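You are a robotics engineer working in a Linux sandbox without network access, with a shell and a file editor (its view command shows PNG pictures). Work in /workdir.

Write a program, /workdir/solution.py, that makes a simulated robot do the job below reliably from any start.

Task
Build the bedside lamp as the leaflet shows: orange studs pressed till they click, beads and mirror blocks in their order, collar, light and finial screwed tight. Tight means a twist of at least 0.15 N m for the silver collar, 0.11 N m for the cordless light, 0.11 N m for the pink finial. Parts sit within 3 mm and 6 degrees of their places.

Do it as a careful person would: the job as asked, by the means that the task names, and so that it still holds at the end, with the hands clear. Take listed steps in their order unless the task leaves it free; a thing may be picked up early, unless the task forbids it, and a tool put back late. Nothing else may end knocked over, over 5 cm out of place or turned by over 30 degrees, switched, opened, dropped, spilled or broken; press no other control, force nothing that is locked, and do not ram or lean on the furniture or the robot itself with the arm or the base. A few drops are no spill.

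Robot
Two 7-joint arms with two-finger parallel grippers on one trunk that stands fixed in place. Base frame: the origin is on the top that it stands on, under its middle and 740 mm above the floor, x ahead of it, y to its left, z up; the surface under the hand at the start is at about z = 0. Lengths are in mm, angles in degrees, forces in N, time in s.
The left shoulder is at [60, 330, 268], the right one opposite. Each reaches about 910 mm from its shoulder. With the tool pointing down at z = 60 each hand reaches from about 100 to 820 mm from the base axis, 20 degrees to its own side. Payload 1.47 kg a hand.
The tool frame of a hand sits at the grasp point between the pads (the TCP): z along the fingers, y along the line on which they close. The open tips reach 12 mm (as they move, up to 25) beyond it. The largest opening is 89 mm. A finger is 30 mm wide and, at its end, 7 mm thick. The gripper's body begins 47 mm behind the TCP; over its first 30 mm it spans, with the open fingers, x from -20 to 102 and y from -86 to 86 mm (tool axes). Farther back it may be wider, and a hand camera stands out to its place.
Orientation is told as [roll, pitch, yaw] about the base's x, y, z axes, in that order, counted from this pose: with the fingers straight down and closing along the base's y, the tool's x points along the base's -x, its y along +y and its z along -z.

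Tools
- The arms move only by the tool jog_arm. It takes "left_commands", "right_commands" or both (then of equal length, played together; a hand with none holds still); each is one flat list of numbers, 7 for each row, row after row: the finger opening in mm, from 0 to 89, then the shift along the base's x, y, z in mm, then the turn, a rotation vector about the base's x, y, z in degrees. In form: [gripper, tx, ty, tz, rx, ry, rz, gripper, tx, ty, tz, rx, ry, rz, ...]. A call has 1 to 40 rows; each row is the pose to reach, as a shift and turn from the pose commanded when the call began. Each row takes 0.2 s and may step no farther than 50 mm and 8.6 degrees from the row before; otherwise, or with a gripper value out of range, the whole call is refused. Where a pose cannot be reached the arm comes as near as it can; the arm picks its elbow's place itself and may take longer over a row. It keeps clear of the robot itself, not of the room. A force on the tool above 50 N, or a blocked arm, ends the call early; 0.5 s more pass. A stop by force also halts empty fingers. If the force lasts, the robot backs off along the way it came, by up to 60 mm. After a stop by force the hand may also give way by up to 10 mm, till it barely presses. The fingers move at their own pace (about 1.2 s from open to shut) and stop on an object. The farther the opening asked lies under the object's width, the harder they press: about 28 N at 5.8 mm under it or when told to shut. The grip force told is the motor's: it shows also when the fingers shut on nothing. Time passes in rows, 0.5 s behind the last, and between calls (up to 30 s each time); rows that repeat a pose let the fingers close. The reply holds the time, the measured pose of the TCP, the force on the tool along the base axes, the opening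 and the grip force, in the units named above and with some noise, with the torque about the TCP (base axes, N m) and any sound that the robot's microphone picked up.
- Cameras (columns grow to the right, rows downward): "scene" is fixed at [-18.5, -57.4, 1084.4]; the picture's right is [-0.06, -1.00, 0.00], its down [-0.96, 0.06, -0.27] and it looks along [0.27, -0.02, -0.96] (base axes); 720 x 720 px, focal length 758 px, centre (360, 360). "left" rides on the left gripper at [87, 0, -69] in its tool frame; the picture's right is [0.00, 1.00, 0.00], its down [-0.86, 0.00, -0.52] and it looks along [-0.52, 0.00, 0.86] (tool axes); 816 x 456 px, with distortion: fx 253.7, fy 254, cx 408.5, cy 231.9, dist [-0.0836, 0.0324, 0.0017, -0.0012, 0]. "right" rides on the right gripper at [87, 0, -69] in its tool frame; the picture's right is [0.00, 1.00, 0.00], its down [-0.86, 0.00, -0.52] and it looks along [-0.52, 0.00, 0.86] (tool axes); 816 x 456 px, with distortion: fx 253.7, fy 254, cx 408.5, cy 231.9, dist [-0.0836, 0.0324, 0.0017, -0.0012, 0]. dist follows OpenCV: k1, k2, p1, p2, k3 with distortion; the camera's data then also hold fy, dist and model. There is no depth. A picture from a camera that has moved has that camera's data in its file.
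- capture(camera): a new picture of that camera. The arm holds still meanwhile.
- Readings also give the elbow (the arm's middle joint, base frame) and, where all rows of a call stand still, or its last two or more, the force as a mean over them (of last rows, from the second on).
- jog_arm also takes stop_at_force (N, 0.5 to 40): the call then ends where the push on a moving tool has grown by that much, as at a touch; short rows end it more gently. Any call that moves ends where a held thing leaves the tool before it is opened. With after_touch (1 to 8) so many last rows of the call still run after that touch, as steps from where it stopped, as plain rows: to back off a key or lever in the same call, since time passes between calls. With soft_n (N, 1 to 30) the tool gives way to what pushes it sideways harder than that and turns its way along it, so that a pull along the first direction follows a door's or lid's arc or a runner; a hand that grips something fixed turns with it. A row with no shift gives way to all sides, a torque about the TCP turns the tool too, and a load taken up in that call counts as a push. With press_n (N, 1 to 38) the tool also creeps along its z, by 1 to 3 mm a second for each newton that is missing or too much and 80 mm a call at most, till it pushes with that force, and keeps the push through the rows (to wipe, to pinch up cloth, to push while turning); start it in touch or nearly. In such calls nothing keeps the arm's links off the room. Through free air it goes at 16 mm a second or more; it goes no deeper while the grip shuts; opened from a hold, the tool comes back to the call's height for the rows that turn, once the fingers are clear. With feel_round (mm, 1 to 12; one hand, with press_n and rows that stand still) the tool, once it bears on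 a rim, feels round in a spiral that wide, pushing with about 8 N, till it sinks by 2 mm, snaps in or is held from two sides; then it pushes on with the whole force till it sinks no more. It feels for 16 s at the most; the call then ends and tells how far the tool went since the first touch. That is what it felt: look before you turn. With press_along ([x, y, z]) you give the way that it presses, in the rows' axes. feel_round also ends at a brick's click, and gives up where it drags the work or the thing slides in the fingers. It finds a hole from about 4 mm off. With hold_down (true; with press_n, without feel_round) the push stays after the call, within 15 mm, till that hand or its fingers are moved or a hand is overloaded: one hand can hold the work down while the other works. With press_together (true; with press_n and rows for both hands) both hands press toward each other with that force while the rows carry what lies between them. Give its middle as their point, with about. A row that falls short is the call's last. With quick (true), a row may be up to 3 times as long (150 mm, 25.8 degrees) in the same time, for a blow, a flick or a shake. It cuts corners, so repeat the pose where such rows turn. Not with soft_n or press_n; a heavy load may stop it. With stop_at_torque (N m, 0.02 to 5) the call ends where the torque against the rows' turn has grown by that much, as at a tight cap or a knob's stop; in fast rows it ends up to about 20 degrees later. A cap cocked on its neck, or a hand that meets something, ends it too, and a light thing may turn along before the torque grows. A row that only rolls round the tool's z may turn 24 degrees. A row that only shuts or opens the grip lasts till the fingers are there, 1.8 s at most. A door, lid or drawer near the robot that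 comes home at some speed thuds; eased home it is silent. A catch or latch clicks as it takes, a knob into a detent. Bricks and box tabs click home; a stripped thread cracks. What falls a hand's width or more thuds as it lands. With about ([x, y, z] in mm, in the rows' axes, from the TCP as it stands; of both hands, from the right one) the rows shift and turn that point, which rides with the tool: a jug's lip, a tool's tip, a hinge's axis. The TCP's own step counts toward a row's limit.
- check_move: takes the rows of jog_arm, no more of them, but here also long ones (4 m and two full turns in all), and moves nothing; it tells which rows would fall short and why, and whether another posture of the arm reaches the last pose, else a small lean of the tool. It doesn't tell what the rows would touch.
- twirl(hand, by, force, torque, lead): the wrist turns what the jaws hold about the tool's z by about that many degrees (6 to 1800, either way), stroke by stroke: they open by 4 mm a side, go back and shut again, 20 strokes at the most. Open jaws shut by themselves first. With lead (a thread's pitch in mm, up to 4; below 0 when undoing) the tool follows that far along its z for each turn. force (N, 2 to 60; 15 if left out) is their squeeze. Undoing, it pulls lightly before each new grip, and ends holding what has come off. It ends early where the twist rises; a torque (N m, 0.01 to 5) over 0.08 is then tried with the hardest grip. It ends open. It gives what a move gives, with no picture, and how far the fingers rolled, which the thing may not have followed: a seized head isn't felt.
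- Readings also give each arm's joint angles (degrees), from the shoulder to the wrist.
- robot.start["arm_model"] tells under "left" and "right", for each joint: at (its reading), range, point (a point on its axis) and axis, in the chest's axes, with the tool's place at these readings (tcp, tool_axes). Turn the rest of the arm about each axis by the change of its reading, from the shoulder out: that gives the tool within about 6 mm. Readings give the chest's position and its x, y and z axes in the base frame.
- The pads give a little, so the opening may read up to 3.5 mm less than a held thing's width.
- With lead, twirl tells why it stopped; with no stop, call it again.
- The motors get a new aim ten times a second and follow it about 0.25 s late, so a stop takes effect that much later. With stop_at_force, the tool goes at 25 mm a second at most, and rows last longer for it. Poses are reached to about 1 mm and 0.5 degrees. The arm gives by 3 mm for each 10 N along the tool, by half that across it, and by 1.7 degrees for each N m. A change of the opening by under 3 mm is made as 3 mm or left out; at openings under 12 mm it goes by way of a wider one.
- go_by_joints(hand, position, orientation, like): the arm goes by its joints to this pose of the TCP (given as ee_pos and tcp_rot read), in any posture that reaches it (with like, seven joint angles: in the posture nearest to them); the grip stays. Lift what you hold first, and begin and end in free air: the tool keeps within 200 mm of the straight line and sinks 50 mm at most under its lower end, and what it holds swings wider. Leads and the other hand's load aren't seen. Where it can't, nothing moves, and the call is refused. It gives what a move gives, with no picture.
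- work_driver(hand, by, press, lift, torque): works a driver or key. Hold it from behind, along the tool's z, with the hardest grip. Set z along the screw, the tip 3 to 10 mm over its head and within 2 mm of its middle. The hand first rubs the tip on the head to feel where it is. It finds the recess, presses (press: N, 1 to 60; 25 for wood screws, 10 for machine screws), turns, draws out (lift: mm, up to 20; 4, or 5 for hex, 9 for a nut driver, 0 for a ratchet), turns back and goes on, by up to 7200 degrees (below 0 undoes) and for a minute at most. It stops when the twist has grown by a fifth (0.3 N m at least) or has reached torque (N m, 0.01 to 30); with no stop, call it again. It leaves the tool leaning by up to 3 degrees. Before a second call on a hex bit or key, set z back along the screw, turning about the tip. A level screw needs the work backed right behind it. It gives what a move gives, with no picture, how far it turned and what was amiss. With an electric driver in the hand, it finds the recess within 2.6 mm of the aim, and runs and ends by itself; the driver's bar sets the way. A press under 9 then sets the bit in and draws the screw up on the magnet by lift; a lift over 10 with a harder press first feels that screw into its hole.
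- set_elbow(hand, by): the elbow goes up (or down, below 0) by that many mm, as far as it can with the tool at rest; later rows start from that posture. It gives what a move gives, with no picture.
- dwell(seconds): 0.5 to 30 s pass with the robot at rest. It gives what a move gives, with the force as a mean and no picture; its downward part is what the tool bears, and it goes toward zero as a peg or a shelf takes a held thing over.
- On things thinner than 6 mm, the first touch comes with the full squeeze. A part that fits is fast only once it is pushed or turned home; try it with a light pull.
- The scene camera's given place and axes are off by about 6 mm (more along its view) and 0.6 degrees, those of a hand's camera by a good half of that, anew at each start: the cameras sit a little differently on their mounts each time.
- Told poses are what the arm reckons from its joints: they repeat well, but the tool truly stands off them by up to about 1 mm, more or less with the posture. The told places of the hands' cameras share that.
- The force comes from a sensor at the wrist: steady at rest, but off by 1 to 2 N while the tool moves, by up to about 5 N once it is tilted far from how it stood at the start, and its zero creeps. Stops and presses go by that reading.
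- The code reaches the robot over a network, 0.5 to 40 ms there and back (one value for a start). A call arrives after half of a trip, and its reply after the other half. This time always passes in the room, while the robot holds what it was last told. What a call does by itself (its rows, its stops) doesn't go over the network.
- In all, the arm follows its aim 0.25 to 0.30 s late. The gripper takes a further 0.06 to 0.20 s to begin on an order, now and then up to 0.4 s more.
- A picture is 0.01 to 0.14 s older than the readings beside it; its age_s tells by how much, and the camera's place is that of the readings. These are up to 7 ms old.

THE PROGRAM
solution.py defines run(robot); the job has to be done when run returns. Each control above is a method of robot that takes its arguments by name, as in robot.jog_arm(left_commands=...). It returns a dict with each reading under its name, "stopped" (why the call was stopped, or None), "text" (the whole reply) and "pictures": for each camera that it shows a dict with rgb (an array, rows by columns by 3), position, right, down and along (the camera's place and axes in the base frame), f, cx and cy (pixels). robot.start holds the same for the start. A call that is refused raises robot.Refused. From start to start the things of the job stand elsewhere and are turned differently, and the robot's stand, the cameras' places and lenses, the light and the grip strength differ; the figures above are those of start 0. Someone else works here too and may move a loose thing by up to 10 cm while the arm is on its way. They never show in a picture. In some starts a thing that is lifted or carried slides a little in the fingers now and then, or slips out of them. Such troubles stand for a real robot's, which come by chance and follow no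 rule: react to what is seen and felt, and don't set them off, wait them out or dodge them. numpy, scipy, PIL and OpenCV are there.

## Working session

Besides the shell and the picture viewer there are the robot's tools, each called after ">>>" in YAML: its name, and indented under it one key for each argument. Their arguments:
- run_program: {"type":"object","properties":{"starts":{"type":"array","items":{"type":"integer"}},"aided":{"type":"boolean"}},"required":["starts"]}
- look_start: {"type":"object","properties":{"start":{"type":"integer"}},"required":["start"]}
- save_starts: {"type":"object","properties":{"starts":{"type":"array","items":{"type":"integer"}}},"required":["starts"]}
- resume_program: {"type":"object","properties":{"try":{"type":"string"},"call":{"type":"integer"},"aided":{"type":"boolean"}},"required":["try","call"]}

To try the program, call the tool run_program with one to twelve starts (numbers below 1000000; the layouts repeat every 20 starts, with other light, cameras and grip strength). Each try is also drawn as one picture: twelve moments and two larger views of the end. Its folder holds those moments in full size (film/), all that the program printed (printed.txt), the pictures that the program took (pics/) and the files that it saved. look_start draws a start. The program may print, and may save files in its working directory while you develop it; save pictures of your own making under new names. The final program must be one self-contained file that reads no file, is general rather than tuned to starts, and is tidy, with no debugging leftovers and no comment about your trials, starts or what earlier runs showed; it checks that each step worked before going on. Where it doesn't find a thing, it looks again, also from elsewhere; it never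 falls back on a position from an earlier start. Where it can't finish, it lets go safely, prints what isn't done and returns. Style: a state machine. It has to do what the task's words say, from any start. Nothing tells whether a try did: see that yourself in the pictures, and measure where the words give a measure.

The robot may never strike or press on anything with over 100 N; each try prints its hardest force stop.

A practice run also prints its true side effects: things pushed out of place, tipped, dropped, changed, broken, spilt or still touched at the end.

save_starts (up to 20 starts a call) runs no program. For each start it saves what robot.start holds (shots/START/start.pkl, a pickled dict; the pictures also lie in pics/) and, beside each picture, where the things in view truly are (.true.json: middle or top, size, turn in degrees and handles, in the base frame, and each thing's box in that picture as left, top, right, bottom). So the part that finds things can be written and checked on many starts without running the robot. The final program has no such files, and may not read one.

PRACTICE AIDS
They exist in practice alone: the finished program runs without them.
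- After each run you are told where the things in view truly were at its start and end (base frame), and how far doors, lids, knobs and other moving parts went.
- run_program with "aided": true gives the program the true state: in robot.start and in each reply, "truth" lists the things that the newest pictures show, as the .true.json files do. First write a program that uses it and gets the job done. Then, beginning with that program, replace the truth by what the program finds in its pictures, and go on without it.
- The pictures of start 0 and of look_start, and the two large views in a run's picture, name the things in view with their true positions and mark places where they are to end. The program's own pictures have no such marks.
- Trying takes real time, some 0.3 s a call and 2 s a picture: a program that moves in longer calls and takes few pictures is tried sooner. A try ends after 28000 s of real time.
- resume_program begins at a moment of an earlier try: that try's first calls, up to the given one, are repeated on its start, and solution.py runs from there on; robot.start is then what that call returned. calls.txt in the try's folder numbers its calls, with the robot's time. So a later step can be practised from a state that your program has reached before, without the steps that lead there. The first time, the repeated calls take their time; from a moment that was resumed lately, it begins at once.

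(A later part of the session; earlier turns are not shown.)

```bash
cd /workdir && cat src/f_arm.py; cat src/e_room.py
```

```text
# ----------------------------------------------------------------------------- moving an arm

@dataclass
class Approach:
    """A straight way in to a pose, from a posture above everything on the table."""
    arm: "Arm"
    position: np.ndarray
    frame: np.ndarray
    way_out: np.ndarray
    opening: float
    entry: np.ndarray
    cost: float

    def is_like(self, other):
        return self.arm is other.arm and np.abs(self.entry - other.entry).max() < 25


class Arm:
    """One arm with its gripper and camera."""

    def __init__(self, robot, side, room):
        self.robot, self.side, self.room = robot, side, room
        self.sign = 1 if side == "left" else -1
        self.chain = Chain(robot.start["arm_model"][side], np.array(robot.start["chest position"]))
        self.home = self.posture([230, self.sign * 630, 430], 180 + self.sign * 50)
        self.other = None
        self.load = None
        self.opening = FULL_OPEN
        self.way_out = UP
        self.chance, self.variety = np.random.default_rng(0), 0.0
        self.read(robot.start)
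        self.idle_force = self.force
        self.mount = Mount(robot.start["pictures"][side], self.position, self.frame)

    def read(self, reply):
        self.position = np.array(reply[self.side + "_ee_pos"], float)
        self.frame = Rotation.from_euler("xyz", reply[self.side + "_tcp_rot"], degrees=True).as_matrix() @ TOOL_DOWN
        self.joints = np.array(reply[self.side + "_joint angles"], float)
        self.force = np.array(reply[self.side + "_contact_force"], float)
        self.width = reply[self.side + "_grip_width"]
        self.stopped, self.rolled = reply["stopped"], reply.get("fingers rolled", 0.0)
        self.listen(reply)
        self.reply = reply  # DEV

    def listen(self, reply):
        heard = str(reply.get("heard"))
        self.room.clicks = max(self.room.clicks + heard.count("snap") - heard.count("pop"), 0)

    def call(self, control, **arguments):
        try:
            self.read(getattr(self.robot, control)(**arguments))
        except self.robot.Refused as refusal:
            note("    refused", control, refusal, self.joints, arguments.get("like"))  # DEV
            raise Setback(f"{control} was refused") from refusal
        trace(self, control, arguments)  # DEV
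        if self.load and self.width < self.load.kind.width - 5:
            name, self.load, self.room.last_seen = self.load.kind.name, None, self.position
            raise Setback(f"the {name} slipped out of the fingers")

    @property
    def held(self):
        """The load in the base frame."""
        return self.load.moved(self.position, self.frame)

    @property
    def push(self):
        """The force on the tool, less what the sensor reads in free air."""
        return self.force - self.idle_force

    def look(self):
        reply = self.robot.capture(camera=self.side)
        self.listen(reply)
        view = View(reply["pictures"][self.side], self.mount, Part(FINGERS, self.position, self.frame), self.width)
        record(self, view, reply)  # DEV
        return view

    # Straight moves

    def rows(self, shift, spin, pace):
        count = int(np.ceil(max(np.linalg.norm(shift) / pace, np.linalg.norm(spin) / 8, 1)))
        shares = np.r_[np.linspace(0, 1, min(count, 39) + 1)[1:], 1][:, None]
        rows = np.c_[np.full(len(shares), self.opening), shares * shift, shares * spin]
        return {self.side + "_commands": rows.ravel().tolist()}

    def nudge(self, shift, spin=(0, 0, 0), pace=4.0, **options):
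        """Moves the pose that the motors aim at."""
        self.call("jog_arm", **self.rows(shift, spin, pace), **options)

    def jog(self, position, frame=None, pace=40.0, **options):
        spin = turn_between(self.frame, self.frame if frame is None else frame)
        self.nudge(position - self.position, spin, pace, **options)

    def is_at(self, position, frame, within=3.0):
        return (np.linalg.norm(position - self.position) < within
                and np.linalg.norm(turn_between(self.frame, frame)) < within)

    def move(self, position, frame=None, pace=40.0, **options):
        """Goes straight to a pose and makes sure that it got there."""
        frame = self.frame if frame is None else frame
        self.jog(position, frame, pace, **options)
        if not self.stopped and not self.is_at(position, frame, 2.0):
            self.jog(position, frame, pace, **options)
        if not self.is_at(position, frame):
            raise Setback(f"the {self.side} hand did not get through")

    def can_move(self, position, frame):
        rows = self.rows(position - self.position, turn_between(self.frame, frame), 40.0)
        return "every row is in reach" in self.robot.check_move(**rows)["text"]

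    def stand(self, rows=1, **options):
        self.call("jog_arm", **{self.side + "_commands": [self.opening, 0, 0, 0, 0, 0, 0] * rows}, **options)

    def set_opening(self, opening):
        self.opening = float(np.clip(opening, 0, FULL_OPEN))
        self.stand()

    def release(self):
        """Opens the fingers and tells where the load was left."""
        part, self.load = self.held, None
        self.set_opening(part.kind.width + SPREAD)
        return part

    # Moves in touch

    def relax(self):
        """Gives way to what pushes on the tool, till it is nearly free."""
        for _ in range(6):
            if np.abs(self.push * GIVE).max() > 0.55:
                self.nudge(self.push * GIVE)

    def feel_down(self, push, spiral):
        """Feels round on a rim for the way in, and pushes on till the load sinks no more."""
        self.stand(5, press_n=push, feel_round=spiral)
        self.relax()

    def press_for_click(self, most):
        """Pushes down step by step, giving way sideways, till a click or that force; then lets off."""
        way = np.zeros(3)
        while not self.room.clicks and self.push[2] < most and way[2] > -3 * most * GIVE[2]:
            shift = np.round(self.push * GIVE * [1, 1, 0] - UP * 2)
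            self.nudge(shift)
            if self.stopped:
                return
            way += shift
        self.nudge(-way)

    def is_held_back(self):
        """Whether the load resists a light pull."""
        self.nudge(UP * 4, pace=0.8, stop_at_force=4)
        held = bool(self.stopped) or self.push[2] < -3
        note('    pull', held)  # DEV
        self.relax()
        return held

    # Keeping clear

    def posture(self, position, yaw):
        return self.chain.solve(np.array([position], float), hand_frame(yaw)[None])[0][0]

    def solids(self, q):
        """This arm in a posture, with the room that the robot wants between it and the other one."""
        model, balls = self.chain, self.chain.links(q[None])[0]
        position, frame = model.pose(q)
        waist = model.foot + UP * 160
        rods = ((model.foot, waist, 100), (waist, model.shoulder + UP * 90, 135), (model.shoulder, balls[3], 125),
                (balls[3], balls[8], 125), (balls[8], position + frame[:, 2] * 50, 150))
        return [Solid.rod(*rod) for rod in rods]

    def gaps(self, q, position, frame, opening, solids, other):
        """Room left for the fingers and for the rest of the arm."""
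        robot = STAND + other
        own = robot + self.chain.column
        fingers = placed(finger_points(opening), position, frame)
        rest = np.minimum(clearance(solids + own, placed(BODY, position, frame)),
                          clearance(solids + robot, self.chain.links(q), Chain.LINK_RADII))
        return np.minimum(clearance(solids, fingers), clearance(own, fingers) - 5), rest

    def level(self, frame):
        """Height of the TCP at which the hand and its load pass over everything."""
        points = np.vstack([BODY, finger_points(20.0)] + ([self.load.points()] if self.load else []))
        return self.room.top() + 30 - (points @ np.swapaxes(frame, -1, -2))[..., 2].min(-1)

    def approaches(self, position, frame, opening, cost, solids, way_out=UP):
        """Those of the poses that the arm can come to on a straight way."""
        q, fine = self.chain.solve(position, frame)
        way_out = np.broadcast_to(way_out, position.shape)
        rise = np.maximum(self.level(frame) - position[:, 2], 0) / way_out[:, 2]
        cost = cost + (np.abs(q[:, 2]) + np.abs(q[:, 4]) / 2 + np.abs(q[:, 6]) / 6) / 60
        cost += 0.6 * self.is_parked + self.chance.uniform(0, self.variety, len(q))
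        left, parked = np.flatnonzero(fine), self.other.solids(self.other.home)
        finger_gap, body_gap, slack = np.full((3, len(q)), 40.0)
        for share in (0, 0.04, 0.1, 0.18, 0.28, 0.4, 0.52, 0.64, 0.76, 0.88, 1):
            if not len(left):
                return []
            at = position[left] + way_out[left] * (rise[left] * share)[:, None]
            q[left], fine = self.chain.follow(q[left], at, frame[left], 3)
            fingers, rest = self.gaps(q[left], at, frame[left], opening, solids, parked)
            finger_gap[left], body_gap[left] = np.minimum(finger_gap[left], fingers), np.minimum(body_gap[left], rest)
            slack[left] = np.minimum(slack[left], self.chain.slack(q[left]))
            left = left[fine & (fingers > 0.5) & (rest > 4) & (slack[left] > 4)]
        cost = cost + 20 / np.maximum(body_gap, 1) + 20 / np.maximum(slack, 1)
        return [Approach(self, position[i], frame[i], way_out[i], opening, q[i], cost[i]) for i in left]

    # Long moves

    def is_clear(self, start, end):
        """Whether the arm and its load pass everything while the joints turn evenly."""
        q = np.linspace(start, end, int(np.abs(end - start).max() / 4) + 2)
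        position, frame, _, _ = self.chain.forward(q)
        other = self.other.solids(self.other.joints)
        gaps = [*self.gaps(q, position, frame, self.width, self.room.solids(), other),
                position[:, 2] - self.level(frame) + 28]
        if self.load:
            solids = self.room.furniture() + STAND + self.chain.column + other
            gaps.append(clearance(solids, placed(self.load.points(), position, frame)))
        gap = np.min(gaps, 0)
        return gap.min() > min(12, gap[0] - 1, gap[-1] - 1)

    def raised(self, q, by):
        position, frame = self.chain.pose(q)
        return self.chain.follow(q[None], position + UP * by, frame, 8)[0][0]

    def rise(self, most=np.inf):
        """Backs out the way it came in, to above everything."""
        goal = min(self.level(self.frame), self.position[2] + most)
        for way, short in ((self.way_out, 3), (UP, 15)):
            if goal - self.position[2] > short:
                self.jog(self.position + way * (goal - self.position[2]) / way[2])
        if goal - self.position[2] > 15:
            raise Setback(f"the {self.side} hand cannot rise")

    def travel(self, goal):
        """Goes by the joints to a posture, over everything on the table."""
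        self.rise()
        middle = self.posture([330, self.sign * 230, self.room.top() + 200], 180)
        lifted = [[self.raised(self.joints, by), self.raised(goal, by)] for by in (60, 130)]
        routes = [[], lifted[0][:1], lifted[0][1:], [middle], *lifted, [lifted[1][0], middle, lifted[1][1]]]
        for route in routes:
            stops = [self.joints, *route, goal]
            if all(self.is_clear(a, b) for a, b in zip(stops, stops[1:])):
                for q in stops[1:]:
                    self.go_by_joints(q)
                return
        raise Setback(f"no free way for the {self.side} arm")

    def go_by_joints(self, q):
        """Turns the joints evenly to a posture, in stages where the hand swings wide."""
        path = self.chain.forward(np.linspace(self.joints, q, 9))[0]
        swing = np.linalg.norm(path - np.linspace(path[0], path[-1], 9), axis=1).max()
        if swing > 130 or path[:, 2].min() < path[[0, -1], 2].min() - 35:
            self.go_by_joints((self.joints + q) / 2)
            return self.go_by_joints(q)
        position, frame = self.chain.pose(q)
        if np.abs(q - self.joints).max() > 2:
            angles = Rotation.from_matrix(frame @ TOOL_DOWN).as_euler("xyz", degrees=True)
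            self.call("go_by_joints", hand=self.side, position=position.tolist(), orientation=angles.tolist(),
                      like=q.tolist())
            if not self.is_at(position, frame, 6.0):
                raise Setback(f"the {self.side} arm stopped on its way")
        self.way_out, self.idle_force = UP, self.force

    @property
    def is_parked(self):
        return self.is_at(*self.chain.pose(self.home), 10.0)

    def park(self):
        if not self.is_parked:
            self.travel(self.home)

    def reaches(self, approach):
        """Goes to the start of an approach, and tells whether the robot confirms the way in from there."""
        self.rise()
        load = self.load
        try:
            self.travel(approach.entry)
        except Setback:
            if self.load is not load:
                raise
            note('   travel failed', sys.exc_info()[1])  # DEV
            return False
        self.way_out = approach.way_out
        return self.can_move(approach.position, approach.frame) or bool(note('   way in refused', np.round(approach.position), np.round(approach.entry)))  # DEV
        return self.can_move(approach.position, approach.frame)


# ----------------------------------------------------------------------------- the room

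LEAST_SCORE, SURE_SCORE = 0.25, 0.36
CELL = 3.0           # of the grid on which the table is searched
DEBUG = []  # DEV


def resting(kind, spot, floor, tilt=0.0, angle=0.0):
    """A part on a floor with its middle over a spot, turned or tipped towards some angle."""
    axis = UP * np.cos(np.radians(tilt)) + heading(angle) * np.sin(np.radians(tilt))
    part = Part(kind, np.zeros(3), upright_frame(axis, angle))
    part.foot = (spot - part.centre) * [1, 1, 0] + UP * (floor - part.bottom)
    return part


class Room:
    """What has been seen so far: the mat, the lamp as far as it is built, and the loose parts."""

    def __init__(self):
        self.mat = Solid.box((120, -600, -10), (470, 600, MAT_TOP))
        self.columns = []
        self.base = None
        self.loose = []
        self.built = []          # in the axes of the base, so that they move with it
        self.begin_step()

    def begin_step(self):
        self.unchecked = False   # the step's part may be on the lamp, but that is not confirmed
        self.clicks = 0          # heard of the step's stud, less the pops with which it came off again
        self.last_seen = None    # where something went missing
        self.phantoms = []       # what seemed a part from afar and was none from close by

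    @property
    def step(self):
        return LEAFLET[len(self.built)]

    @property
    def place(self):
        """The step's part as it is to end."""
        return self.on_base(self.step.part)

    @property
    def lamp(self):
        """The shape by which the lamp is found now."""
        return LAMPS[len(self.stack())]

    def on_base(self, part):
        return part.moved(self.base.foot, self.base.frame)

    def stack(self):
        """All that is or may be on the base, in its axes."""
        return self.built + ([self.step.part] if self.unchecked else [])

    def floor(self, point):
        """Height of what lies under a point: the table, the mat or the base's plate."""
        below = point * [1, 1, 0]
        height = MAT_TOP * (self.mat.distance(below) < 0)
        if self.base:
            height = height + PLATE_TOP * (self.base.solids()[0].distance(below + UP * (MAT_TOP + 5)) < 0)
        return height

    def top(self):
        """Height that a hand and its load have to pass over."""
        return MAT_TOP + max([POST_TOP] + [part.at(part.kind.height)[2] for part in self.stack()])

    def furniture(self):
        rail = self.mat.centre[0] + self.mat.half[0]
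        lean = turn([0, 36, 0])
        leaflet = Solid(np.array([rail + 14, self.mat.centre[1], 0]) + lean @ [20, 0, 165],
                        np.array([20, 250, 175]), lean)
        return [Solid.box((-400, -900, -100), (900, 900, 0)), self.mat, leaflet,
                Solid.box((rail, -700, 0), (rail + 12, 700, 26)), Solid.box((rail + 215, -900, 0), (1200, 900, 1500))]

    def parts(self):
        return self.loose + ([self.base, *map(self.on_base, self.stack())] if self.base else [])

    def solids(self, without=None):
        return self.furniture() + [solid for part in self.parts() if not part.is_same(without) for solid in part.solids()]

    def measure_mat(self, views):
        """Finds the mat's edges, where its grey meets the wood."""
        def span(xs, ys, axis):
            points = lattice(xs, ys, [MAT_TOP]).reshape(len(xs), -1, 3)
            woody = seen_from_above(views, points, lambda colours, _: colours[..., 0] > 1.3 * colours[..., 2] + 0.02)
            steps, wood = (xs, ys)[axis], np.median(woody, axis=1 - axis) > 0.5
            middle = len(steps) // 2
            if not (wood[:middle].any() and wood[middle:].any()):
                raise Setback("the mat's edges do not show")
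            return steps[:middle][wood[:middle]].max() - 1, steps[middle:][wood[middle:]].min() + 1

        near, far = span(np.arange(60.0, 600), np.arange(-300.0, 300, 10), 0)
        right, left = span(np.arange(near + 20, far - 20, 8), np.arange(-680.0, 680), 1)
        self.mat = Solid.box((near, right, -10), (far, left, MAT_TOP))

    def best_views(self, point, views, most=5):
        """The nearest views in which nothing stands before a point."""
        solids = STAND + self.columns + [solid for part in self.parts()
                                         if np.linalg.norm(part.centre - point) > 15 for solid in part.solids()]
        views = [view for view in views if view.shows(point)
                 and clearance(solids, np.linspace(point, view.position, 50)[2:], enough=1.0) > 0]
        return sorted(views, key=lambda view: np.linalg.norm(view.position - point))[:most]

    def locate(self, kind, spot, views):
        """The poses near a spot in which the part can rest, the one that fits the views best first."""
        span = 4.0 if kind.large else 12.0
        floors = set(self.floor(spot + lattice([-1, 1], [-1, 1], [0]) * (kind.radius + 2)))
        poses = []
        for tilt in (0, *kind.tilts):
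            angles = np.arange(0, kind.period or 1, 6) if tilt % 180 == 0 else np.arange(0, 360, 20)
            guesses = [slide(resting(kind, spot, floor, tilt, angle), views, span) for floor in floors for angle in angles]
            for guess in ranked(guesses)[:3]:
                adjust([(guess, views, TUMBLING if tilt % 90 else SETTLING)], (3, 3, 2, 2, 2))
                sunk = min(np.array(list(floors)) - guess.bottom, key=abs)
                rate(guess, views)
                guess.evidence *= 1.0 if tilt == 0 else 0.9 if len(floors) > 1 or tilt > 45 else 0.65
                guess.evidence *= np.exp(-(sunk / 7) ** 2)
                guess.foot = guess.foot + UP * sunk * (tilt % 90 == 0)
                if tilt % 90 == 0 or guess.tilt > 12:
                    poses.append(guess)
        return ranked(poses)

    def locate_fitted(self, views):
        """The step's part if it shows in its place, else None."""
        place = self.place
        guesses = [rate(Part(place.kind, place.at(height), turn(UP * angle) @ place.frame), views)
                   for angle in range(0, place.kind.period or 1, 5) for height in (0, 2, 4.5, place.kind.travel)]
        part = ranked(guesses)[0]
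        adjust([(part, views, SETTLING[2:])], (3, 2, 2, 2))
        audit('check', rate(part, views), views, 'high %.1f askew %.1f' % (part.foot[2] - place.foot[2], wrap(part.yaw - place.yaw, 90)))  # DEV
        high = part.foot[2] - place.foot[2]
        return part if rate(part, views).score > LEAST_SCORE and -4 < high < 4 + place.kind.travel else None

    def forget_moved(self, views, around):
        """Drops the loose parts near a point that the views do not show where they were."""
        for part in [part for part in self.loose if apart(part.centre, around) < 160]:
            near = self.best_views(part.centre, views)
            if len(near) > 1 and rate(slide(part, near, 2.0), near).score < 0.6 * LEAST_SCORE:
                audit('forgot', part, near)  # DEV
                self.loose.remove(part)

    def spots(self, kind, views):
        """Free places where a large kind's rim or a small kind's colour shows, the likeliest first."""
        def measure(colours, shown):
            like = likeness(colours, kind.colour)
            return like * standing_out(colours, shown, floor > 0) if kind.colour == "pale" else like

        low, high = self.mat.centre - self.mat.half, self.mat.centre + self.mat.half
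        xs = np.arange(low[0] - 230, high[0] + 15, CELL)
        points = lattice(xs, np.arange(low[1] - 110, high[1] + 110, CELL), [0]).reshape(len(xs), -1, 3)
        floor, size, height = self.floor(points), kind.radius / CELL, kind.blocks[0][2]
        if kind.large:
            points[..., 2] = MAT_TOP + height - 1
            evidence = rim_fit(seen_from_above(views, points, edginess), size, kind.square)
        else:
            points[..., 2] = floor + min(height * 0.7, kind.radius * 1.4)
            like = seen_from_above(views, points, measure)
            evidence = cv2.GaussianBlur(like, (0, 0), size * 0.5) - 0.6 * cv2.GaussianBlur(like, (0, 0), size * 1.6)
        peaks = (evidence == cv2.dilate(evidence, np.ones((9, 9)))) & (evidence > 0.06)
        peaks[:2] = peaks[:, :2] = peaks[:, -2:] = False
        return [spot for spot in points[peaks][np.argsort(-evidence[peaks])] if self.is_vacant(spot, 0)]

    def is_vacant(self, spot, radius):
        """Whether a thing of this radius can lie at a spot."""
        taken = STAND[:1] + self.columns + [part.solids()[-1 if part is self.base else 0] for part in self.parts()
                                            if part is self.base or part.foot[2] < 60]
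        return (spot[0] < self.mat.centre[0] + self.mat.half[0]
                and clearance(taken, np.linspace(spot * [1, 1, 0], spot, 4)) > radius)

    def search(self, kinds, views, around=None):
        """Adds to the room as many parts of these kinds as show in the views."""
        wanted, found = list(kinds), []
        for kind in dict.fromkeys(kinds):
            spots = [spot for spot in self.spots(kind, views) if around is None or apart(spot, around) < 200]
            for spot in spots[:wanted.count(kind) + (2 if kind.large else 12)]:
                near = self.best_views(spot, views)
                if len(near) > 1:
                    found.append(self.locate(kind, spot, near)[0])
                    found[-1].score -= 0.1 * sum(map(found[-1].is_same, self.phantoms))
        for part in sorted(found, key=lambda part: (part.kind.colour not in TINTS, -part.score)):
            if part.kind in wanted and part.score > LEAST_SCORE and self.is_vacant(part.centre, 0.4 * part.kind.radius):
                wanted.remove(part.kind)
                if part.kind is self.lamp:
                    self.base = part
                else:
                    self.loose.append(part)
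            elif DEBUG: DEBUG.append(part)  # DEV
```

```bash
cd /workdir && cat src/a_geometry.py src/c_kit.py
```

```text
"""Builds the bedside lamp: studs, beads and mirror blocks, collar, light, shade, finial.

Lengths are in mm, angles in degrees, forces in N. Every place is found anew with the
hand cameras; only the shapes of the robot and of the kit are known beforehand.
"""
from collections import Counter
from contextlib import suppress
from dataclasses import dataclass, field
from itertools import chain, islice, product

import cv2
import numpy as np
from scipy.spatial.transform import Rotation

UP = np.array([0.0, 0.0, 1.0])
TOOL_DOWN = np.diag([-1.0, 1.0, -1.0])


class Setback(Exception):
    """A step did not go as planned; the state machine looks again and retries."""


# ----------------------------------------------------------------------------- geometry

def unit(v):
    return v / np.maximum(np.linalg.norm(v, axis=-1, keepdims=True), 1e-9)


def turn(vector):
    """Rotation matrix of a rotation vector."""
    return Rotation.from_rotvec(vector, degrees=True).as_matrix()


def turn_between(start, end):
    """Rotation vector that takes one orientation to another."""
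    return Rotation.from_matrix(end @ np.swapaxes(start, -1, -2)).as_rotvec(degrees=True)


def heading(angle):
    return np.array([np.cos(np.radians(angle)), np.sin(np.radians(angle)), 0.0])


def bearing(v):
    return np.degrees(np.arctan2(v[1], v[0]))


def wrap(angle, period=360.0):
    return (angle + period / 2) % period - period / 2


def angle_between(a, b):
    return np.degrees(np.arccos(np.clip(a @ b, -1.0, 1.0)))


def apart(a, b):
    """Distance seen from above."""
    return float(np.hypot(a[0] - b[0], a[1] - b[1]))


def hand_frame(yaw, lean=0.0):
    """Tool axes; a positive lean raises the camera's side of the hand."""
    return turn(UP * yaw) @ turn([0.0, lean, 0.0]) @ TOOL_DOWN


def upright_frame(axis, yaw=0.0):
    """Axes of a thing that was turned by yaw and then tipped so that its z lies along axis."""
    hinge = np.cross(UP, axis)
    hinge = unit(hinge) if np.linalg.norm(hinge) > 1e-6 else np.array([1.0, 0.0, 0.0])
    return turn(hinge * angle_between(UP, axis)) @ turn(UP * yaw)


@dataclass
class Solid:
    """A box, or with round set a cylinder along its z, that the robot keeps clear of."""
    centre: np.ndarray
    half: np.ndarray
    frame: np.ndarray = field(default_factory=lambda: np.eye(3))
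    round: bool = False

    @classmethod
    def box(cls, low, high):
        low, high = np.array(low, float), np.array(high, float)
        return cls((low + high) / 2, (high - low) / 2)

    @classmethod
    def rod(cls, a, b, radius):
        a, b = np.array(a, float), np.array(b, float)
        half = np.array([radius, radius, np.linalg.norm(b - a) / 2])
        return cls((a + b) / 2, half, upright_frame(unit(b - a)), True)

    def distance(self, points):
        local = np.abs((points - self.centre) @ self.frame)
        if self.round:
            local = np.stack([np.hypot(local[..., 0], local[..., 1]), local[..., 2]], -1)
        over = local - (self.half[1:] if self.round else self.half)
        outside = np.maximum(over, 0)
        return np.sqrt((outside * outside).sum(-1)) + np.minimum(over.max(-1), 0)


def clearance(solids, points, radii=0.0, enough=40.0):
    """Least gap between the solids and each set of points (the last axis but one)."""
    gap = np.full(points.shape[:-2], enough)
    flat = points.reshape(-1, 3)
    low, high = flat.min(0), flat.max(0)
    for solid in solids:
        reach = np.abs(solid.frame) @ solid.half + enough + np.max(radii)
        if np.all(solid.centre + reach > low) and np.all(solid.centre - reach < high):
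            gap = np.minimum(gap, (solid.distance(points) - radii).min(-1))
    return gap




# ----------------------------------------------------------------------------- the kit

PLAIN, BRIGHT, DARK = np.zeros(3), np.array([1.0, 0, 0]), np.array([-1.0, 0, 0])
TINTS = {"orange": [0, 1, 0], "blue": [0, -1, 0], "pink": [0, 0, 1]}


def edge(point, along, one, other, crease=True, weight=1.0, tint=PLAIN):
    """A sample of an edge: its middle, the stretch it stands for and the normals of its two faces.

    An edge that is no crease shows only as part of the outline. The tint tells how the part differs
    there from what lies behind it.
    """
    return np.array([point, along, one, other, [crease, weight, 0], tint], float)


def turned_edges(profile, sides=36, sharp=50.0, weight=1.0, tint=PLAIN):
    """Edge samples of a turned or square piece, given as (radius, height) from its foot up."""
    profile = np.array(profile, float)
    slopes = unit(np.diff(profile, axis=0))
    outward = np.c_[slopes[:, 1], -slopes[:, 0]]
    half = 180.0 / sides
    corner = 1 / np.cos(np.radians(half)) if sides == 4 else 1.0
    rows = []

    def add(a, b, *looks):
        count = int(np.ceil(np.linalg.norm(b - a) / 4))
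        rows.extend(edge(a + (b - a) * (i + 0.5) / count, (b - a) / count, *looks) for i in range(count))

    for angle in np.arange(sides) * 2 * half:
        left, right = ([heading(angle + side) * r * corner + UP * z for r, z in profile] for side in (-half, half))
        faces, following = ([heading(angle + side) * r + UP * z for r, z in outward] for side in (0, 2 * half))
        for i in range(len(profile)):
            below, above = faces[max(i - 1, 0)], faces[min(i, len(faces) - 1)]
            if below is above and abs(below[2]) == 1 and profile[i, 0] < 5:
                add(*(left[i], right[i])[::int(below[2])], below, above, True, 2 * weight, BRIGHT)
            else:
                add(left[i], right[i], below, above, below is above or angle_between(below, above) > sharp, weight, tint)
            if i and profile[i, 1] > profile[i - 1, 1]:
                add(right[i - 1], right[i], below, following[i - 1], False, weight, tint)
    return np.array(rows)


def moved_edges(edges, position, frame=np.eye(3)):
    edges = np.concatenate([edges[:, :4] @ frame.T, edges[:, 4:]], 1)
    edges[:, 0] += position
    return edges


def dot_edges(middle, radius, weight):
    """The rim of a small bright face that looks up."""
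    return np.array([edge(middle + heading(angle) * radius, heading(angle - 90) * radius * np.pi / 6, UP, UP, True, weight, BRIGHT)
                     for angle in range(0, 360, 30)])


def spoke_edges(inner, outer, height, width):
    return np.array([edge(heading(angle) * r + heading(angle + 90) * side + UP * height, heading(angle) * 4, UP, UP)
                     for angle in (0, 120, 240) for r in np.arange(inner, outer, 4) for side in (-width / 2, width / 2)])


def finger_edges():
    """The outline of the fully open fingers as their camera sees it, in the tool frame."""
    x, y, z = np.eye(3)
    lines = (((14, 52.5, -2), (14, 52.5, 9), x, y), ((14, 53.5, -22), (14, 53.5, -10), x, y),
             ((14, 47.5, 11.35), (14, 51.5, 11.35), x, z), ((-10, 44.4, 10.2), (9, 44.4, 10.2), -y, z),
             ((-14.4, 44.4, -12), (-14.4, 44.4, 6), -y, -x))
    one = np.array([edge(point, np.subtract(b, a) / 4, face, other, tint=DARK)
                    for a, b, face, other in lines for point in np.linspace(a, b, 4)])
    return np.vstack([one, moved_edges(one, 0, np.diag([1, -1, 1]))])


@dataclass(eq=False)
class Kind:
    """Shape and look of a part; heights count from its foot along its axis."""
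    name: str
    colour: str
    blocks: tuple            # (radius, from, to) of the solids that wrap it
    edges: np.ndarray
    period: int = 0          # turn about its axis after which it looks the same; 0 if round
    tilts: tuple = ()        # tilts at which it can come to rest, other than upright
    wobble: float = 5.0      # tilt from which it still falls back on its foot
    grip: float = 0.0        # height that goes between the pads
    depth: float = 0.0       # how far the finger tips reach beyond that
    width: float = 0.0       # the opening that it is held with
    twist: float = 0.0       # N m to which it is screwed, somewhat over the least that is asked
    pitch: float = 1.25      # of its thread
    travel: float = 0.0      # from where the thread catches to the seat

    def __post_init__(self):
        self.radius, self.height = self.blocks[0][0], self.blocks[-1][2]
        self.square, self.large = self.period in (90, 360), self.radius > 30


def bead(colour, look):
    profile = ((4, 0), (12.5, 0), (16.5, 2.5), (16.5, 10.5), (12.5, 13), (4, 13))
    edges = turned_edges(profile, sharp=90, tint=TINTS.get(look, PLAIN))
    return Kind(colour + " bead", look, ((16.5, 0, 13),), edges, tilts=(28, 90), wobble=40, grip=6.5, depth=4.5, width=31.5)


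FINGERS = Kind("fingers", "black", ((0, 0, 0),), finger_edges())
MAT_TOP = 10.0
PLATE_TOP, POST_TOP = 22.0, 167.0
PINS = np.array([[36.0, 36, 0], [-36, 36, 0], [-36, -36, 0], [36, -36, 0]])
STUD = Kind("orange stud", "orange", ((9, 0, 18),),
            turned_edges(((2.7, 0), (8.6, 0), (8.6, 12.8), (3.8, 18), (0, 18)), sharp=80, tint=TINTS["orange"]),
            tilts=(90, 180), wobble=28, grip=8, depth=4.5, width=17.3)
BLACK_BEAD, PINK_BEAD, BLUE_BEAD = bead("black", "dark"), bead("pink", "pink"), bead("blue", "blue")
BLOCK = Kind("mirror block", "pale", ((14, 0, 28),), turned_edges(((4.3, 0.7), (13.8, 0.7), (13.8, 27.3), (4.3, 27.3)), 4),
             period=90, tilts=(25, 90), wobble=25, grip=20, depth=17.5, width=27.9)
COLLAR = Kind("silver collar", "pale", ((14.5, 0, 16), (4, 16, 24)), np.vstack(
    [turned_edges(((4, 0), (14.4, 0), (14.4, 15.5), (0, 15.5))), turned_edges(((3.2, 19), (3.2, 24), (0, 24)), 12)]),
    tilts=(28, 90, 146), wobble=36, grip=8, depth=5, width=27.5, twist=0.21, travel=3.7)
LIGHT = Kind("cordless light", "pale", ((21, 0, 54), (3, 54, 73)), np.vstack(
    [turned_edges(((4, 0), (21, 0), (21, 12))), turned_edges(((21, 12), (21, 53), (0, 53))),
     turned_edges(((2.5, 57), (2.5, 72), (0, 72)), 12)]), tilts=(90,), grip=40, depth=10, width=39.5, twist=0.16, travel=3.7)
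SHADE = Kind("lamp shade", "pale", ((62.5, 0, 74), (12.5, 74, 82)), np.vstack(
    [turned_edges(((62.4, 0), (62.4, 74), (0, 74)), 48), turned_edges(((12.5, 82), (3, 82)), 24),
     spoke_edges(18, 58, 72.3, 3.7)]), period=120, grip=79.5, depth=4.5, width=24.0)
FINIAL = Kind("pink finial", "pink", ((12, 0, 22),),
              turned_edges(((3, 0), (12, 0), (12, 15.5), (4, 22), (0, 22)), sharp=80, tint=TINTS["pink"]),
              tilts=(90, 180), wobble=30, grip=9.5, depth=5, width=23.0, twist=0.16, pitch=1.0, travel=5.9)


@dataclass(eq=False)
class Part:
    """A part with the place of its foot's middle and its axes."""
    kind: Kind
    foot: np.ndarray
    frame: np.ndarray
    score: float = 0.0
    evidence: float = 0.0

    @property
    def axis(self):
        return self.frame[:, 2]

    @property
    def tilt(self):
        return angle_between(UP, self.axis)

    @property
    def yaw(self):
        return bearing(self.frame[:, 0])

    @property
    def centre(self):
        """Middle of its body."""
        return self.at(self.kind.blocks[0][2] / 2)

    @property
    def bottom(self):
        """Height of its lowest point."""
        return self.points()[:, 2].min() if self.tilt > 1 else self.foot[2]

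    def at(self, height):
        return self.foot + self.axis * height

    def is_same(self, other):
        return other is not None and other.kind is self.kind and np.linalg.norm(other.foot - self.foot) < 10

    def moved(self, position, frame):
        """The same part as seen from outside a frame that stands at this pose."""
        return Part(self.kind, frame @ self.foot + position, frame @ self.frame, self.score)

    def seen_from(self, position, frame):
        return self.moved(-position @ frame, frame.T)

    def points(self):
        return placed(self.kind.edges[::3, 0], self.foot, self.frame)

    def solids(self):
        return [Solid(self.at((low + high) / 2), np.array([r, r, (high - low) / 2]), self.frame, not self.kind.square)
                for r, low, high in self.kind.blocks]


@dataclass(eq=False)
class Step:
    """One step of the leaflet."""
    kind: Kind
    place: np.ndarray        # of the part's foot, in the axes of the lamp's base
    lead_in: float           # how far over that place it meets its pin or post

    @property
    def part(self):
        return Part(self.kind, self.place, np.eye(3))


STACK = ((BLACK_BEAD, 22), (BLOCK, 35), (PINK_BEAD, 63), (BLOCK, 76), (BLUE_BEAD, 104), (BLOCK, 117), (BLACK_BEAD, 145))
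LEAFLET = ([Step(STUD, pin + UP * PLATE_TOP, 8.5) for pin in PINS]
           + [Step(kind, UP * height, POST_TOP - height) for kind, height in STACK]
           + [Step(COLLAR, UP * 158, 9), Step(LIGHT, UP * 174.6, 7.5), Step(SHADE, UP * 158.6, 17), Step(FINIAL, UP * 240.6, 7)])


def lamp_shape(steps):
    """The lamp after so many steps, by the marks that show best: its plate, studs, bare pins and bare post."""
    edges = [turned_edges(((50, 20), (0, 20)), 4, weight=0.6)]
    edges += [moved_edges(STUD.edges, step.place) for step in LEAFLET[:steps] if step.kind is STUD]
    edges += [dot_edges(pin + UP * 30.5, 2.4, 4) for pin in PINS[steps:]]
    if steps < len(PINS) + len(STACK):
        edges.append(turned_edges(((4, 140), (4, 166), (0, 166)), 12, sharp=100))
    return Kind("lamp base", "dark", ((50, 0, PLATE_TOP), (4, PLATE_TOP, POST_TOP)), np.vstack(edges),
                period=360 if 0 < steps < len(PINS) else 90)


LAMPS = [lamp_shape(steps) for steps in range(len(LEAFLET) + 1)]
```

```bash
cd /workdir
cat tr.sh; for s in 60 77 64; do echo == $s; grep -n -E "square|SETBACK" runs/019_start$s/trace.txt | cut -c1-200 | head -60; done
```

```text
#!/bin/bash
# tr.sh run from_regex to_regex
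grep -v "^      \.\|^    survey\|^    search\|STATE choose\|STATE recover" runs/$1/trace.txt | sed -E 's/^ +[^ ]*.*(joints allow[^|]*\|)//; s/\| chest position.*//; s/ true tilt/ T/; s/setbacks/sb/; s/mirror |orange |silver |cordless |lamp base //' | cut -c1-${2:-170}
== 60
337:SETBACK the mirror block is not where it was
546:STATE square 11 sb 0 t 2427 742
552:    square 0 28.0 [-15.7   0.   27.5]
557:STATE square 11 sb 0 t 2466 754
562:    square 0 28.0 [-15.7   0.   22.5]
567:STATE square 11 sb 0 t 2504 764
572:    square 0 28.4 [-15.7   0.   22.5]
== 77
557:STATE square 11 sb 0 t 2377 758
562:    square 0 32.1 [-15.7   0.   27.5]
564:SETBACK a mirror block stands far askew
568:STATE square 11 sb 1 t 2413 768
574:    square 45 32.7 [-15.7   0.   22.5]
579:STATE square 11 sb 1 t 2454 782
587:    square 30 11.9 [-15.7   0.   22.5]
590:SETBACK the lamp is not where it was
603:STATE square 11 sb 2 t 2543 817
609:    square 30 11.6 [-15.7   0.   22.5]
612:SETBACK the lamp is not where it was
625:STATE square 11 sb 3 t 2643 848
633:    square 30 33.5 [-15.7   0.   22.5]
638:STATE square 11 sb 3 t 2703 867
644:    square 15 32.1 [-15.7   0.   22.5]
649:STATE square 11 sb 3 t 2749 883
655:    square 0 28.1 [-15.7   0.   27.5]
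660:STATE square 11 sb 3 t 2794 897
665:    square 0 32.4 [-15.7   0.   22.5]
667:SETBACK a mirror block stands far askew
671:STATE square 11 sb 4 t 2836 907
676:    square 45 32.4 [-15.7   0.   22.5]
681:STATE square 11 sb 4 t 2881 917
687:    square 30 28.4 [-15.7   0.   22.5]
692:STATE square 11 sb 4 t 2924 931
697:    square 15 29.7 [-15.7   0.   22.5]
702:STATE square 11 sb 4 t 2958 940
707:    square 0 32.1 [-15.7   0.   22.5]
712:STATE square 11 sb 4 t 2997 950
717:    square 0 29.2 [-15.7  -0.   22.5]
719:SETBACK a mirror block stands far askew
723:STATE square 11 sb 5 t 3030 960
729:    square 45 32.4 [-15.7  -0.   22.5]
734:STATE square 11 sb 5 t 3078 973
739:    square 30 29.2 [-18.8   0.   19.7]
744:STATE square 11 sb 5 t 3111 982
750:    square 15 28.4 [-18.8   0.   19.7]
755:STATE square 11 sb 5 t 3158 995
763:    square 0 30.5 [-18.8  -0.   19.7]
813:SETBACK the silver collar slipped out of the fingers
== 64
354:SETBACK the pink bead slipped out of the fingers
371:SETBACK the pink bead does not show in its place
578:SETBACK the black bead slipped out of the fingers
626:STATE square 11 sb 0 t 2642 857
634:    square 0 0.0 [-15.7   0.   27.5]
637:SETBACK the lamp is not where it was
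651:STATE square 11 sb 1 t 2744 894
657:    square 0 0.0 [-15.7   0.   27.5]
660:SETBACK the lamp is not where it was
673:STATE square 11 sb 2 t 2843 924
679:    square 0 0.0 [-15.7   0.   27.5]
682:SETBACK the lamp is not where it was
695:STATE square 11 sb 3 t 2933 952
701:    square 0 0.0 [-15.7   0.   27.5]
704:SETBACK the lamp is not where it was
717:STATE square 11 sb 4 t 3017 982
723:    square 0 0.0 [-15.7   0.   27.5]
726:SETBACK the lamp is not where it was
739:STATE square 11 sb 5 t 3097 1008
745:    square 0 0.0 [-15.7   0.   27.5]
748:SETBACK the lamp is not where it was
761:STATE square 11 sb 6 t 3189 1036
767:    square 0 0.0 [-15.7   0.   27.5]
770:SETBACK the lamp is not where it was
870:SETBACK the cordless light slipped out of the fingers
887:SETBACK the cordless light does not show in its place
906:SETBACK the cordless light is not where it was
928:SETBACK the cordless light is not on the lamp
952:SETBACK the cordless light is not where it was
976:SETBACK the cordless light is not where it was
1000:SETBACK the cordless light is not where it was
1148:SETBACK the lamp shade slipped out of the fingers
```

```bash
cd /workdir && export OMP_NUM_THREADS=1 OPENBLAS_NUM_THREADS=1; cat dev/yaws.py; python3 dev/yaws.py 019_start77 019_start64 | cut -c1-160
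```

```text
import sys, pickle, glob
import numpy as np
def entries(run):
    f=open(f'runs/{run}/views.pks','rb')
    while True:
        try: yield pickle.load(f)
        except EOFError: return
for run in sys.argv[1:]:
    last={}
    out=[]
    for n,e in enumerate(entries(run)):
        T=e['truth']
        base=[t for t in T if 'base' in t['name']]
        if base: B=base[0]
        else: continue
        cur={'base':(round(B['yaw']),tuple(np.round(B['centre'][:2]).astype(int)))}
        for t in T:
            if 'block' in t['name'] and np.hypot(*(np.array(t['centre'][:2])-B['centre'][:2]))<5 and t['centre'][2]<150:
                for z in (59,100,141):
                    if abs(t['centre'][2]-z)<2: cur['b%d'%z]=round((t['yaw']-B['yaw']+45)%90-45)
        for k,v in cur.items():
            if k=='base':
                if k not in last or abs(last[k][0]-v[0])>=2 or np.abs(np.subtract(last[k][1],v[1])).max()>=2:
                    out.append(f"#{n}({e['built']},{e['tag']}) base {v[0]} {v[1][0]},{v[1][1]}"); last[k]=v
            elif k not in last or abs(last[k]-v)>=2:
                out.append(f"#{n}({e['built']}) {k} {v}"); last[k]=v
    print(run, '; '.join(out))
019_start77 #0(0,look_from) base 109 438,51; #66(5) b59 -24; #82(7) b100 3; #98(9) b141 0; #107(11) b100 21; #107(11) b59 -6; #107(11) b141 18; #110(11) b100 18
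019_start64 #0(0,look_from) base 167 317,-78; #60(5) b59 -13; #65(6) b59 -37; #88(7) b100 -4; #100(9) b141 -1; #114(11,look_from) base 168 314,-86; #114(11) b14
```

```bash
cd /workdir && export OMP_NUM_THREADS=1 OPENBLAS_NUM_THREADS=1; python3 dev/yaws.py $(cd runs; ls -d 018_start* 019_start*) | sed -E 's/; #[0-9]+\(1[1-5][,)].*//; s/#0\(0,look_from\) base [-0-9, ]*;//' | cut -c1-220
```

```text
018_start42  #78(5) b59 -8; #79(5) b59 0; #89(6,check) base 150 396,-32; #95(7) b100 -5; #96(7) b100 0; #108(9) b141 0
018_start43  #43(2,check) base 13 392,15; #68(5) b59 0; #85(7) b100 -2; #86(7) b100 1; #98(9) b141 0
018_start44  #59(5) b59 0; #72(7) b100 1; #85(9) b141 1
018_start45  #77(5) b59 -4; #78(5) b59 1; #88(6) b59 37; #94(7) b100 0; #107(9) b141 0
018_start46  #57(2,check) base -91 263,-104; #71(3,check) base -91 261,-102; #83(5) b59 4; #84(5) b59 0; #100(7) b59 -2; #100(7) b100 -2; #101(7) b100 0; #117(9) b141 0
018_start49  #43(2,check) base -91 308,-77; #63(5) b59 10; #64(5) b59 1; #76(7,check) base -95 305,-80; #76(7) b100 5; #77(7) b100 1; #93(9) b141 -1
018_start50  #83(5) b59 7; #84(5) b59 0; #100(7) b100 1; #100(7) b59 2; #117(9) b141 0
018_start51  #63(5) b59 2; #81(7) b100 0; #98(9) b141 0
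018_start53  #74(5) b59 -11; #75(5) b59 -1; #87(7) b100 -1; #104(9) b141 -1
018_start56  #75(5) b59 -3; #76(5) b59 -1; #90(7) b100 -4; #91(7) b100 0; #107(9) b141 -1
018_start58  #44(2,check) base 9 352,-91; #68(5) b59 0; #81(7) b100 2; #82(7) b100 0; #94(9) b141 0
018_start59  #60(5) b59 -13; #61(5) b59 0; #77(7) b100 -2; #78(7) b100 0; #90(9) b141 0
019_start60  #58(5) b59 1; #76(7) b100 0; #92(9) b141 0
019_start61  #64(5) b59 41; #80(7) b100 0; #92(9) b141 0
019_start62  #115(5) b59 -1; #137(7) b100 2; #149(9) b141 0
019_start63  #59(4,check) base 11 392,15; #65(5) b59 -1; #94(7) b100 0
019_start64  #60(5) b59 -13; #65(6) b59 -37; #88(7) b100 -4; #100(9) b141 -1
019_start65  #70(5) b59 -4; #92(7) b100 1; #118(9) b141 0
019_start67  #65(5) b59 6; #81(7) b100 -8; #93(9) b141 0
019_start68  #63(5) b59 9; #75(7) b100 -33; #87(9) b141 0
019_start72  #64(5) b59 14; #82(7) b100 -7; #94(9) b141 0
019_start74  #67(5) b59 1; #79(7) b100 -1; #95(9) b141 0
019_start75  #68(5) b59 3; #80(7) b100 1; #102(9) b141 0
019_start77  #66(5) b59 -24; #82(7) b100 3; #98(9) b141 0
```

```bash
cd /workdir && cat src/b_robot.py | sed -n 1,60p; grep -n "def take_hold" -B45 -A32 src_v3/h_builder.py | sed -n 1,100p
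```

```text
# ----------------------------------------------------------------------------- the robot's shape

FULL_OPEN = 89.0
SPREAD = 14.0        # by which the open fingers are wider than a part
POST_IN_HAND = 45.0  # how far a post can reach in behind the TCP
FINGER_HALF_WIDTH = 16.0
LENS = np.array([87.0, 0.0, -69.0])
GIVE = np.array([0.15, 0.15, 0.3])   # mm for each newton, with the tool pointing down
STAND = [Solid.rod((0, 0, 0), (0, 0, 28), 53), Solid.rod((0, 0, 0), (0, 0, 75), 40),
         Solid.box((-106, -27, 71), (76, 27, 99)), Solid.rod((0, 0, 97), (-170, 0, 750), 22)]


def tip_reach(opening):
    """How far the finger tips stand beyond the TCP; they swing on links 55 mm long."""
    return np.sqrt(55.0 ** 2 - (opening / 2 - 9.0) ** 2) - 30.0


def lattice(xs, ys, zs):
    return np.stack(np.meshgrid(xs, ys, zs, indexing="ij"), -1).reshape(-1, 3)


def finger_points(opening):
    """Points on both fingers and their links, in the tool frame."""
    tip, inner = tip_reach(opening), opening / 2
    across = np.linspace(-FINGER_HALF_WIDTH, FINGER_HALF_WIDTH, 5)
    one = np.vstack([lattice(across, [inner, inner + 7], [tip, tip - 6]),
                     lattice(across, [inner, inner + 14], tip - np.array([12, 24, 36, 48])),
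                     lattice([-7, 7], [inner + 26], [tip - 46]),
                     lattice([-7, 7], [62 + max(0, opening - 18) * 0.34], [-46, -58, -72])])
    return np.vstack([one, one * [1, -1, 1]])


def body_points():
    """Points on the gripper's body, the box on its back and the camera, in the tool frame."""
    around = np.radians(np.arange(0, 360, 18))
    oval = np.sign([np.cos(around), np.sin(around)]) * np.abs([np.cos(around), np.sin(around)]) ** 0.7
    rings = [np.c_[oval[0] * x, oval[1] * y, np.full(len(around), z)] for z, x, y in
             ((-47, 24, 52), (-72, 28, 53), (-98, 31, 51), (-124, 34, 47), (-150, 37, 41), (-185, 37, 37))]
    camera = lattice([-13, 13], [-13, 0, 13], [-26, -13, 0]) @ turn([0, -31.1, 0]).T + LENS
    bracket = np.vstack([np.linspace([37, y, -120], [78, y, -92], 5) for y in (-7, 7)])
    return np.vstack(rings + [lattice([-12, 0, 12], np.linspace(-40, 40, 7), [-47]), camera, bracket,
                              lattice([-44, -56], [-18, -6, 6, 18], [-80, -100, -121])])


BODY = body_points()


def placed(points, position, frame):
    """Points given in a frame, for one pose or an array of poses."""
    return points @ np.swapaxes(frame, -1, -2) + position[..., None, :]


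class Chain:
    """Kinematics of one arm, for many postures at once."""
    LINK_RADII = np.array([72.0, 72, 72, 72, 70, 62, 58, 62, 78, 52, 46])

    def __init__(self, model, origin):
        self.at = np.array(model["at"], float)
        self.low, self.high = np.array(model["range"], float).T
        self.points = np.array(model["point"], float) + origin
387-        """Turns the part till the twist has risen to what holds it tight."""
388-        arm, kind, lowest = self.arm, self.step.kind, self.over_place(0)[2]
389-        arm.relax()
390-        self.room.unchecked, arm.load, arm.opening = True, None, kind.width + SPREAD
391-        for _ in range(4):
392-            arm.call("twirl", hand=arm.side, by=720, force=25, torque=kind.twist,
393-                     lead=kind.pitch * (arm.position[2] > lowest))
394-            note('    rolled', arm.reply.get('fingers rolled'), arm.reply.get('strokes'))  # DEV
395-            self.home = "torque asked" in (arm.stopped or "")
396-            if self.home:
397-                break
398-        else:
399-            self.report(f"the {kind.name} does not get tight")
400-        arm.set_opening(kind.width + SPREAD)
401-        return self.check
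402-
403-    def let_go(self):
404-        self.room.unchecked = True
405-        self.arm.release()
406-        return self.check
407-
408-    def check(self):
409-        """Looks, from up to three sides, whether the step's part sits in its place."""
410-        room, kind, arm = self.room, self.step.kind, self.arm
411-        views, sighted, part = [], False, None
412-        while len(views) < 3 and not part:
413-            if views or apart(arm.position, room.place.foot) > 30:
414-                views.append(self.look_at(room.place.at(kind.height * 0.8), 90, views, room.place))
415-            else:
416-                arm.rise(50 if kind is STUD else np.inf)
417-                views.append(arm.look())
418-            sighted = sighted or self.sight_lamp(views[-1])
419-            part = room.locate_fitted(views)
420-        if not (part or sighted):
421-            self.lose_lamp()
422-        if not (part or self.searched):
423-            self.searched, room.last_seen = True, room.place.foot
424-            self.report(f"the {kind.name} does not show in its place")
425-            return self.search
426-        if not (room.clicks if kind is STUD else self.home):
427-            return self.press_stud if kind is STUD and self.setbacks % 3 < 2 else self.take_hold
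428-        room.built.append(Part(kind, self.step.place, room.base.frame.T @ (part or room.place).frame))
429-        self.begin_step()
430-        return self.choose
431-
432:    def take_hold(self):
433-        """Grips the part where it sits: that turns a block square, and a stud or a thread can be tried."""
434-        room, place, kind = self.room, self.room.place, self.step.kind
435-        approach = self.hover(grip for grip in grips(self.arms, place) if not (kind is STUD or kind.twist)
436-                              or can_fit(place.seen_from(grip.position, grip.frame)))
437-        if not self.close_on(place, approach.position, approach.frame):
438-            room.unchecked = False
439-            raise Setback(f"the {kind.name} is not on the lamp")
440-        if kind.twist:
441-            return self.screw
442-        if kind is STUD:
443-            room.clicks = 1      # if it holds and does not pop, it has clicked unheard
444-            return self.let_go if self.arm.is_held_back() and room.clicks else self.set_stud
445-        self.home = True
446-        return self.let_go
447-
448-    # Setbacks and the end
449-
450-    def sits_on_lamp(self):
451-        """Whether the load is on its pin, post or thread, where the hand must not pull at it."""
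452-        arm, step = self.arm, self.step
453-        return (self.room.base and arm.load.kind is step.kind and apart(arm.position, self.over_place(0)) < 6
454-                and self.height_left() < step.lead_in + 4 and (self.height_left() < step.lead_in - 6 or arm.is_held_back()))
455-
456-    def recover(self):
457-        """Gets the hand free and up, and starts over on the step."""
458-        room, arm = self.room, self.arm
459-        if arm.load and self.sits_on_lamp():
460-            return self.let_go
461-        if room.base and room.last_seen is not None and apart(room.last_seen, room.place.foot) < 12:
462-            room.unchecked = True
463-        arm.stand()
464-        arm.rise()
```

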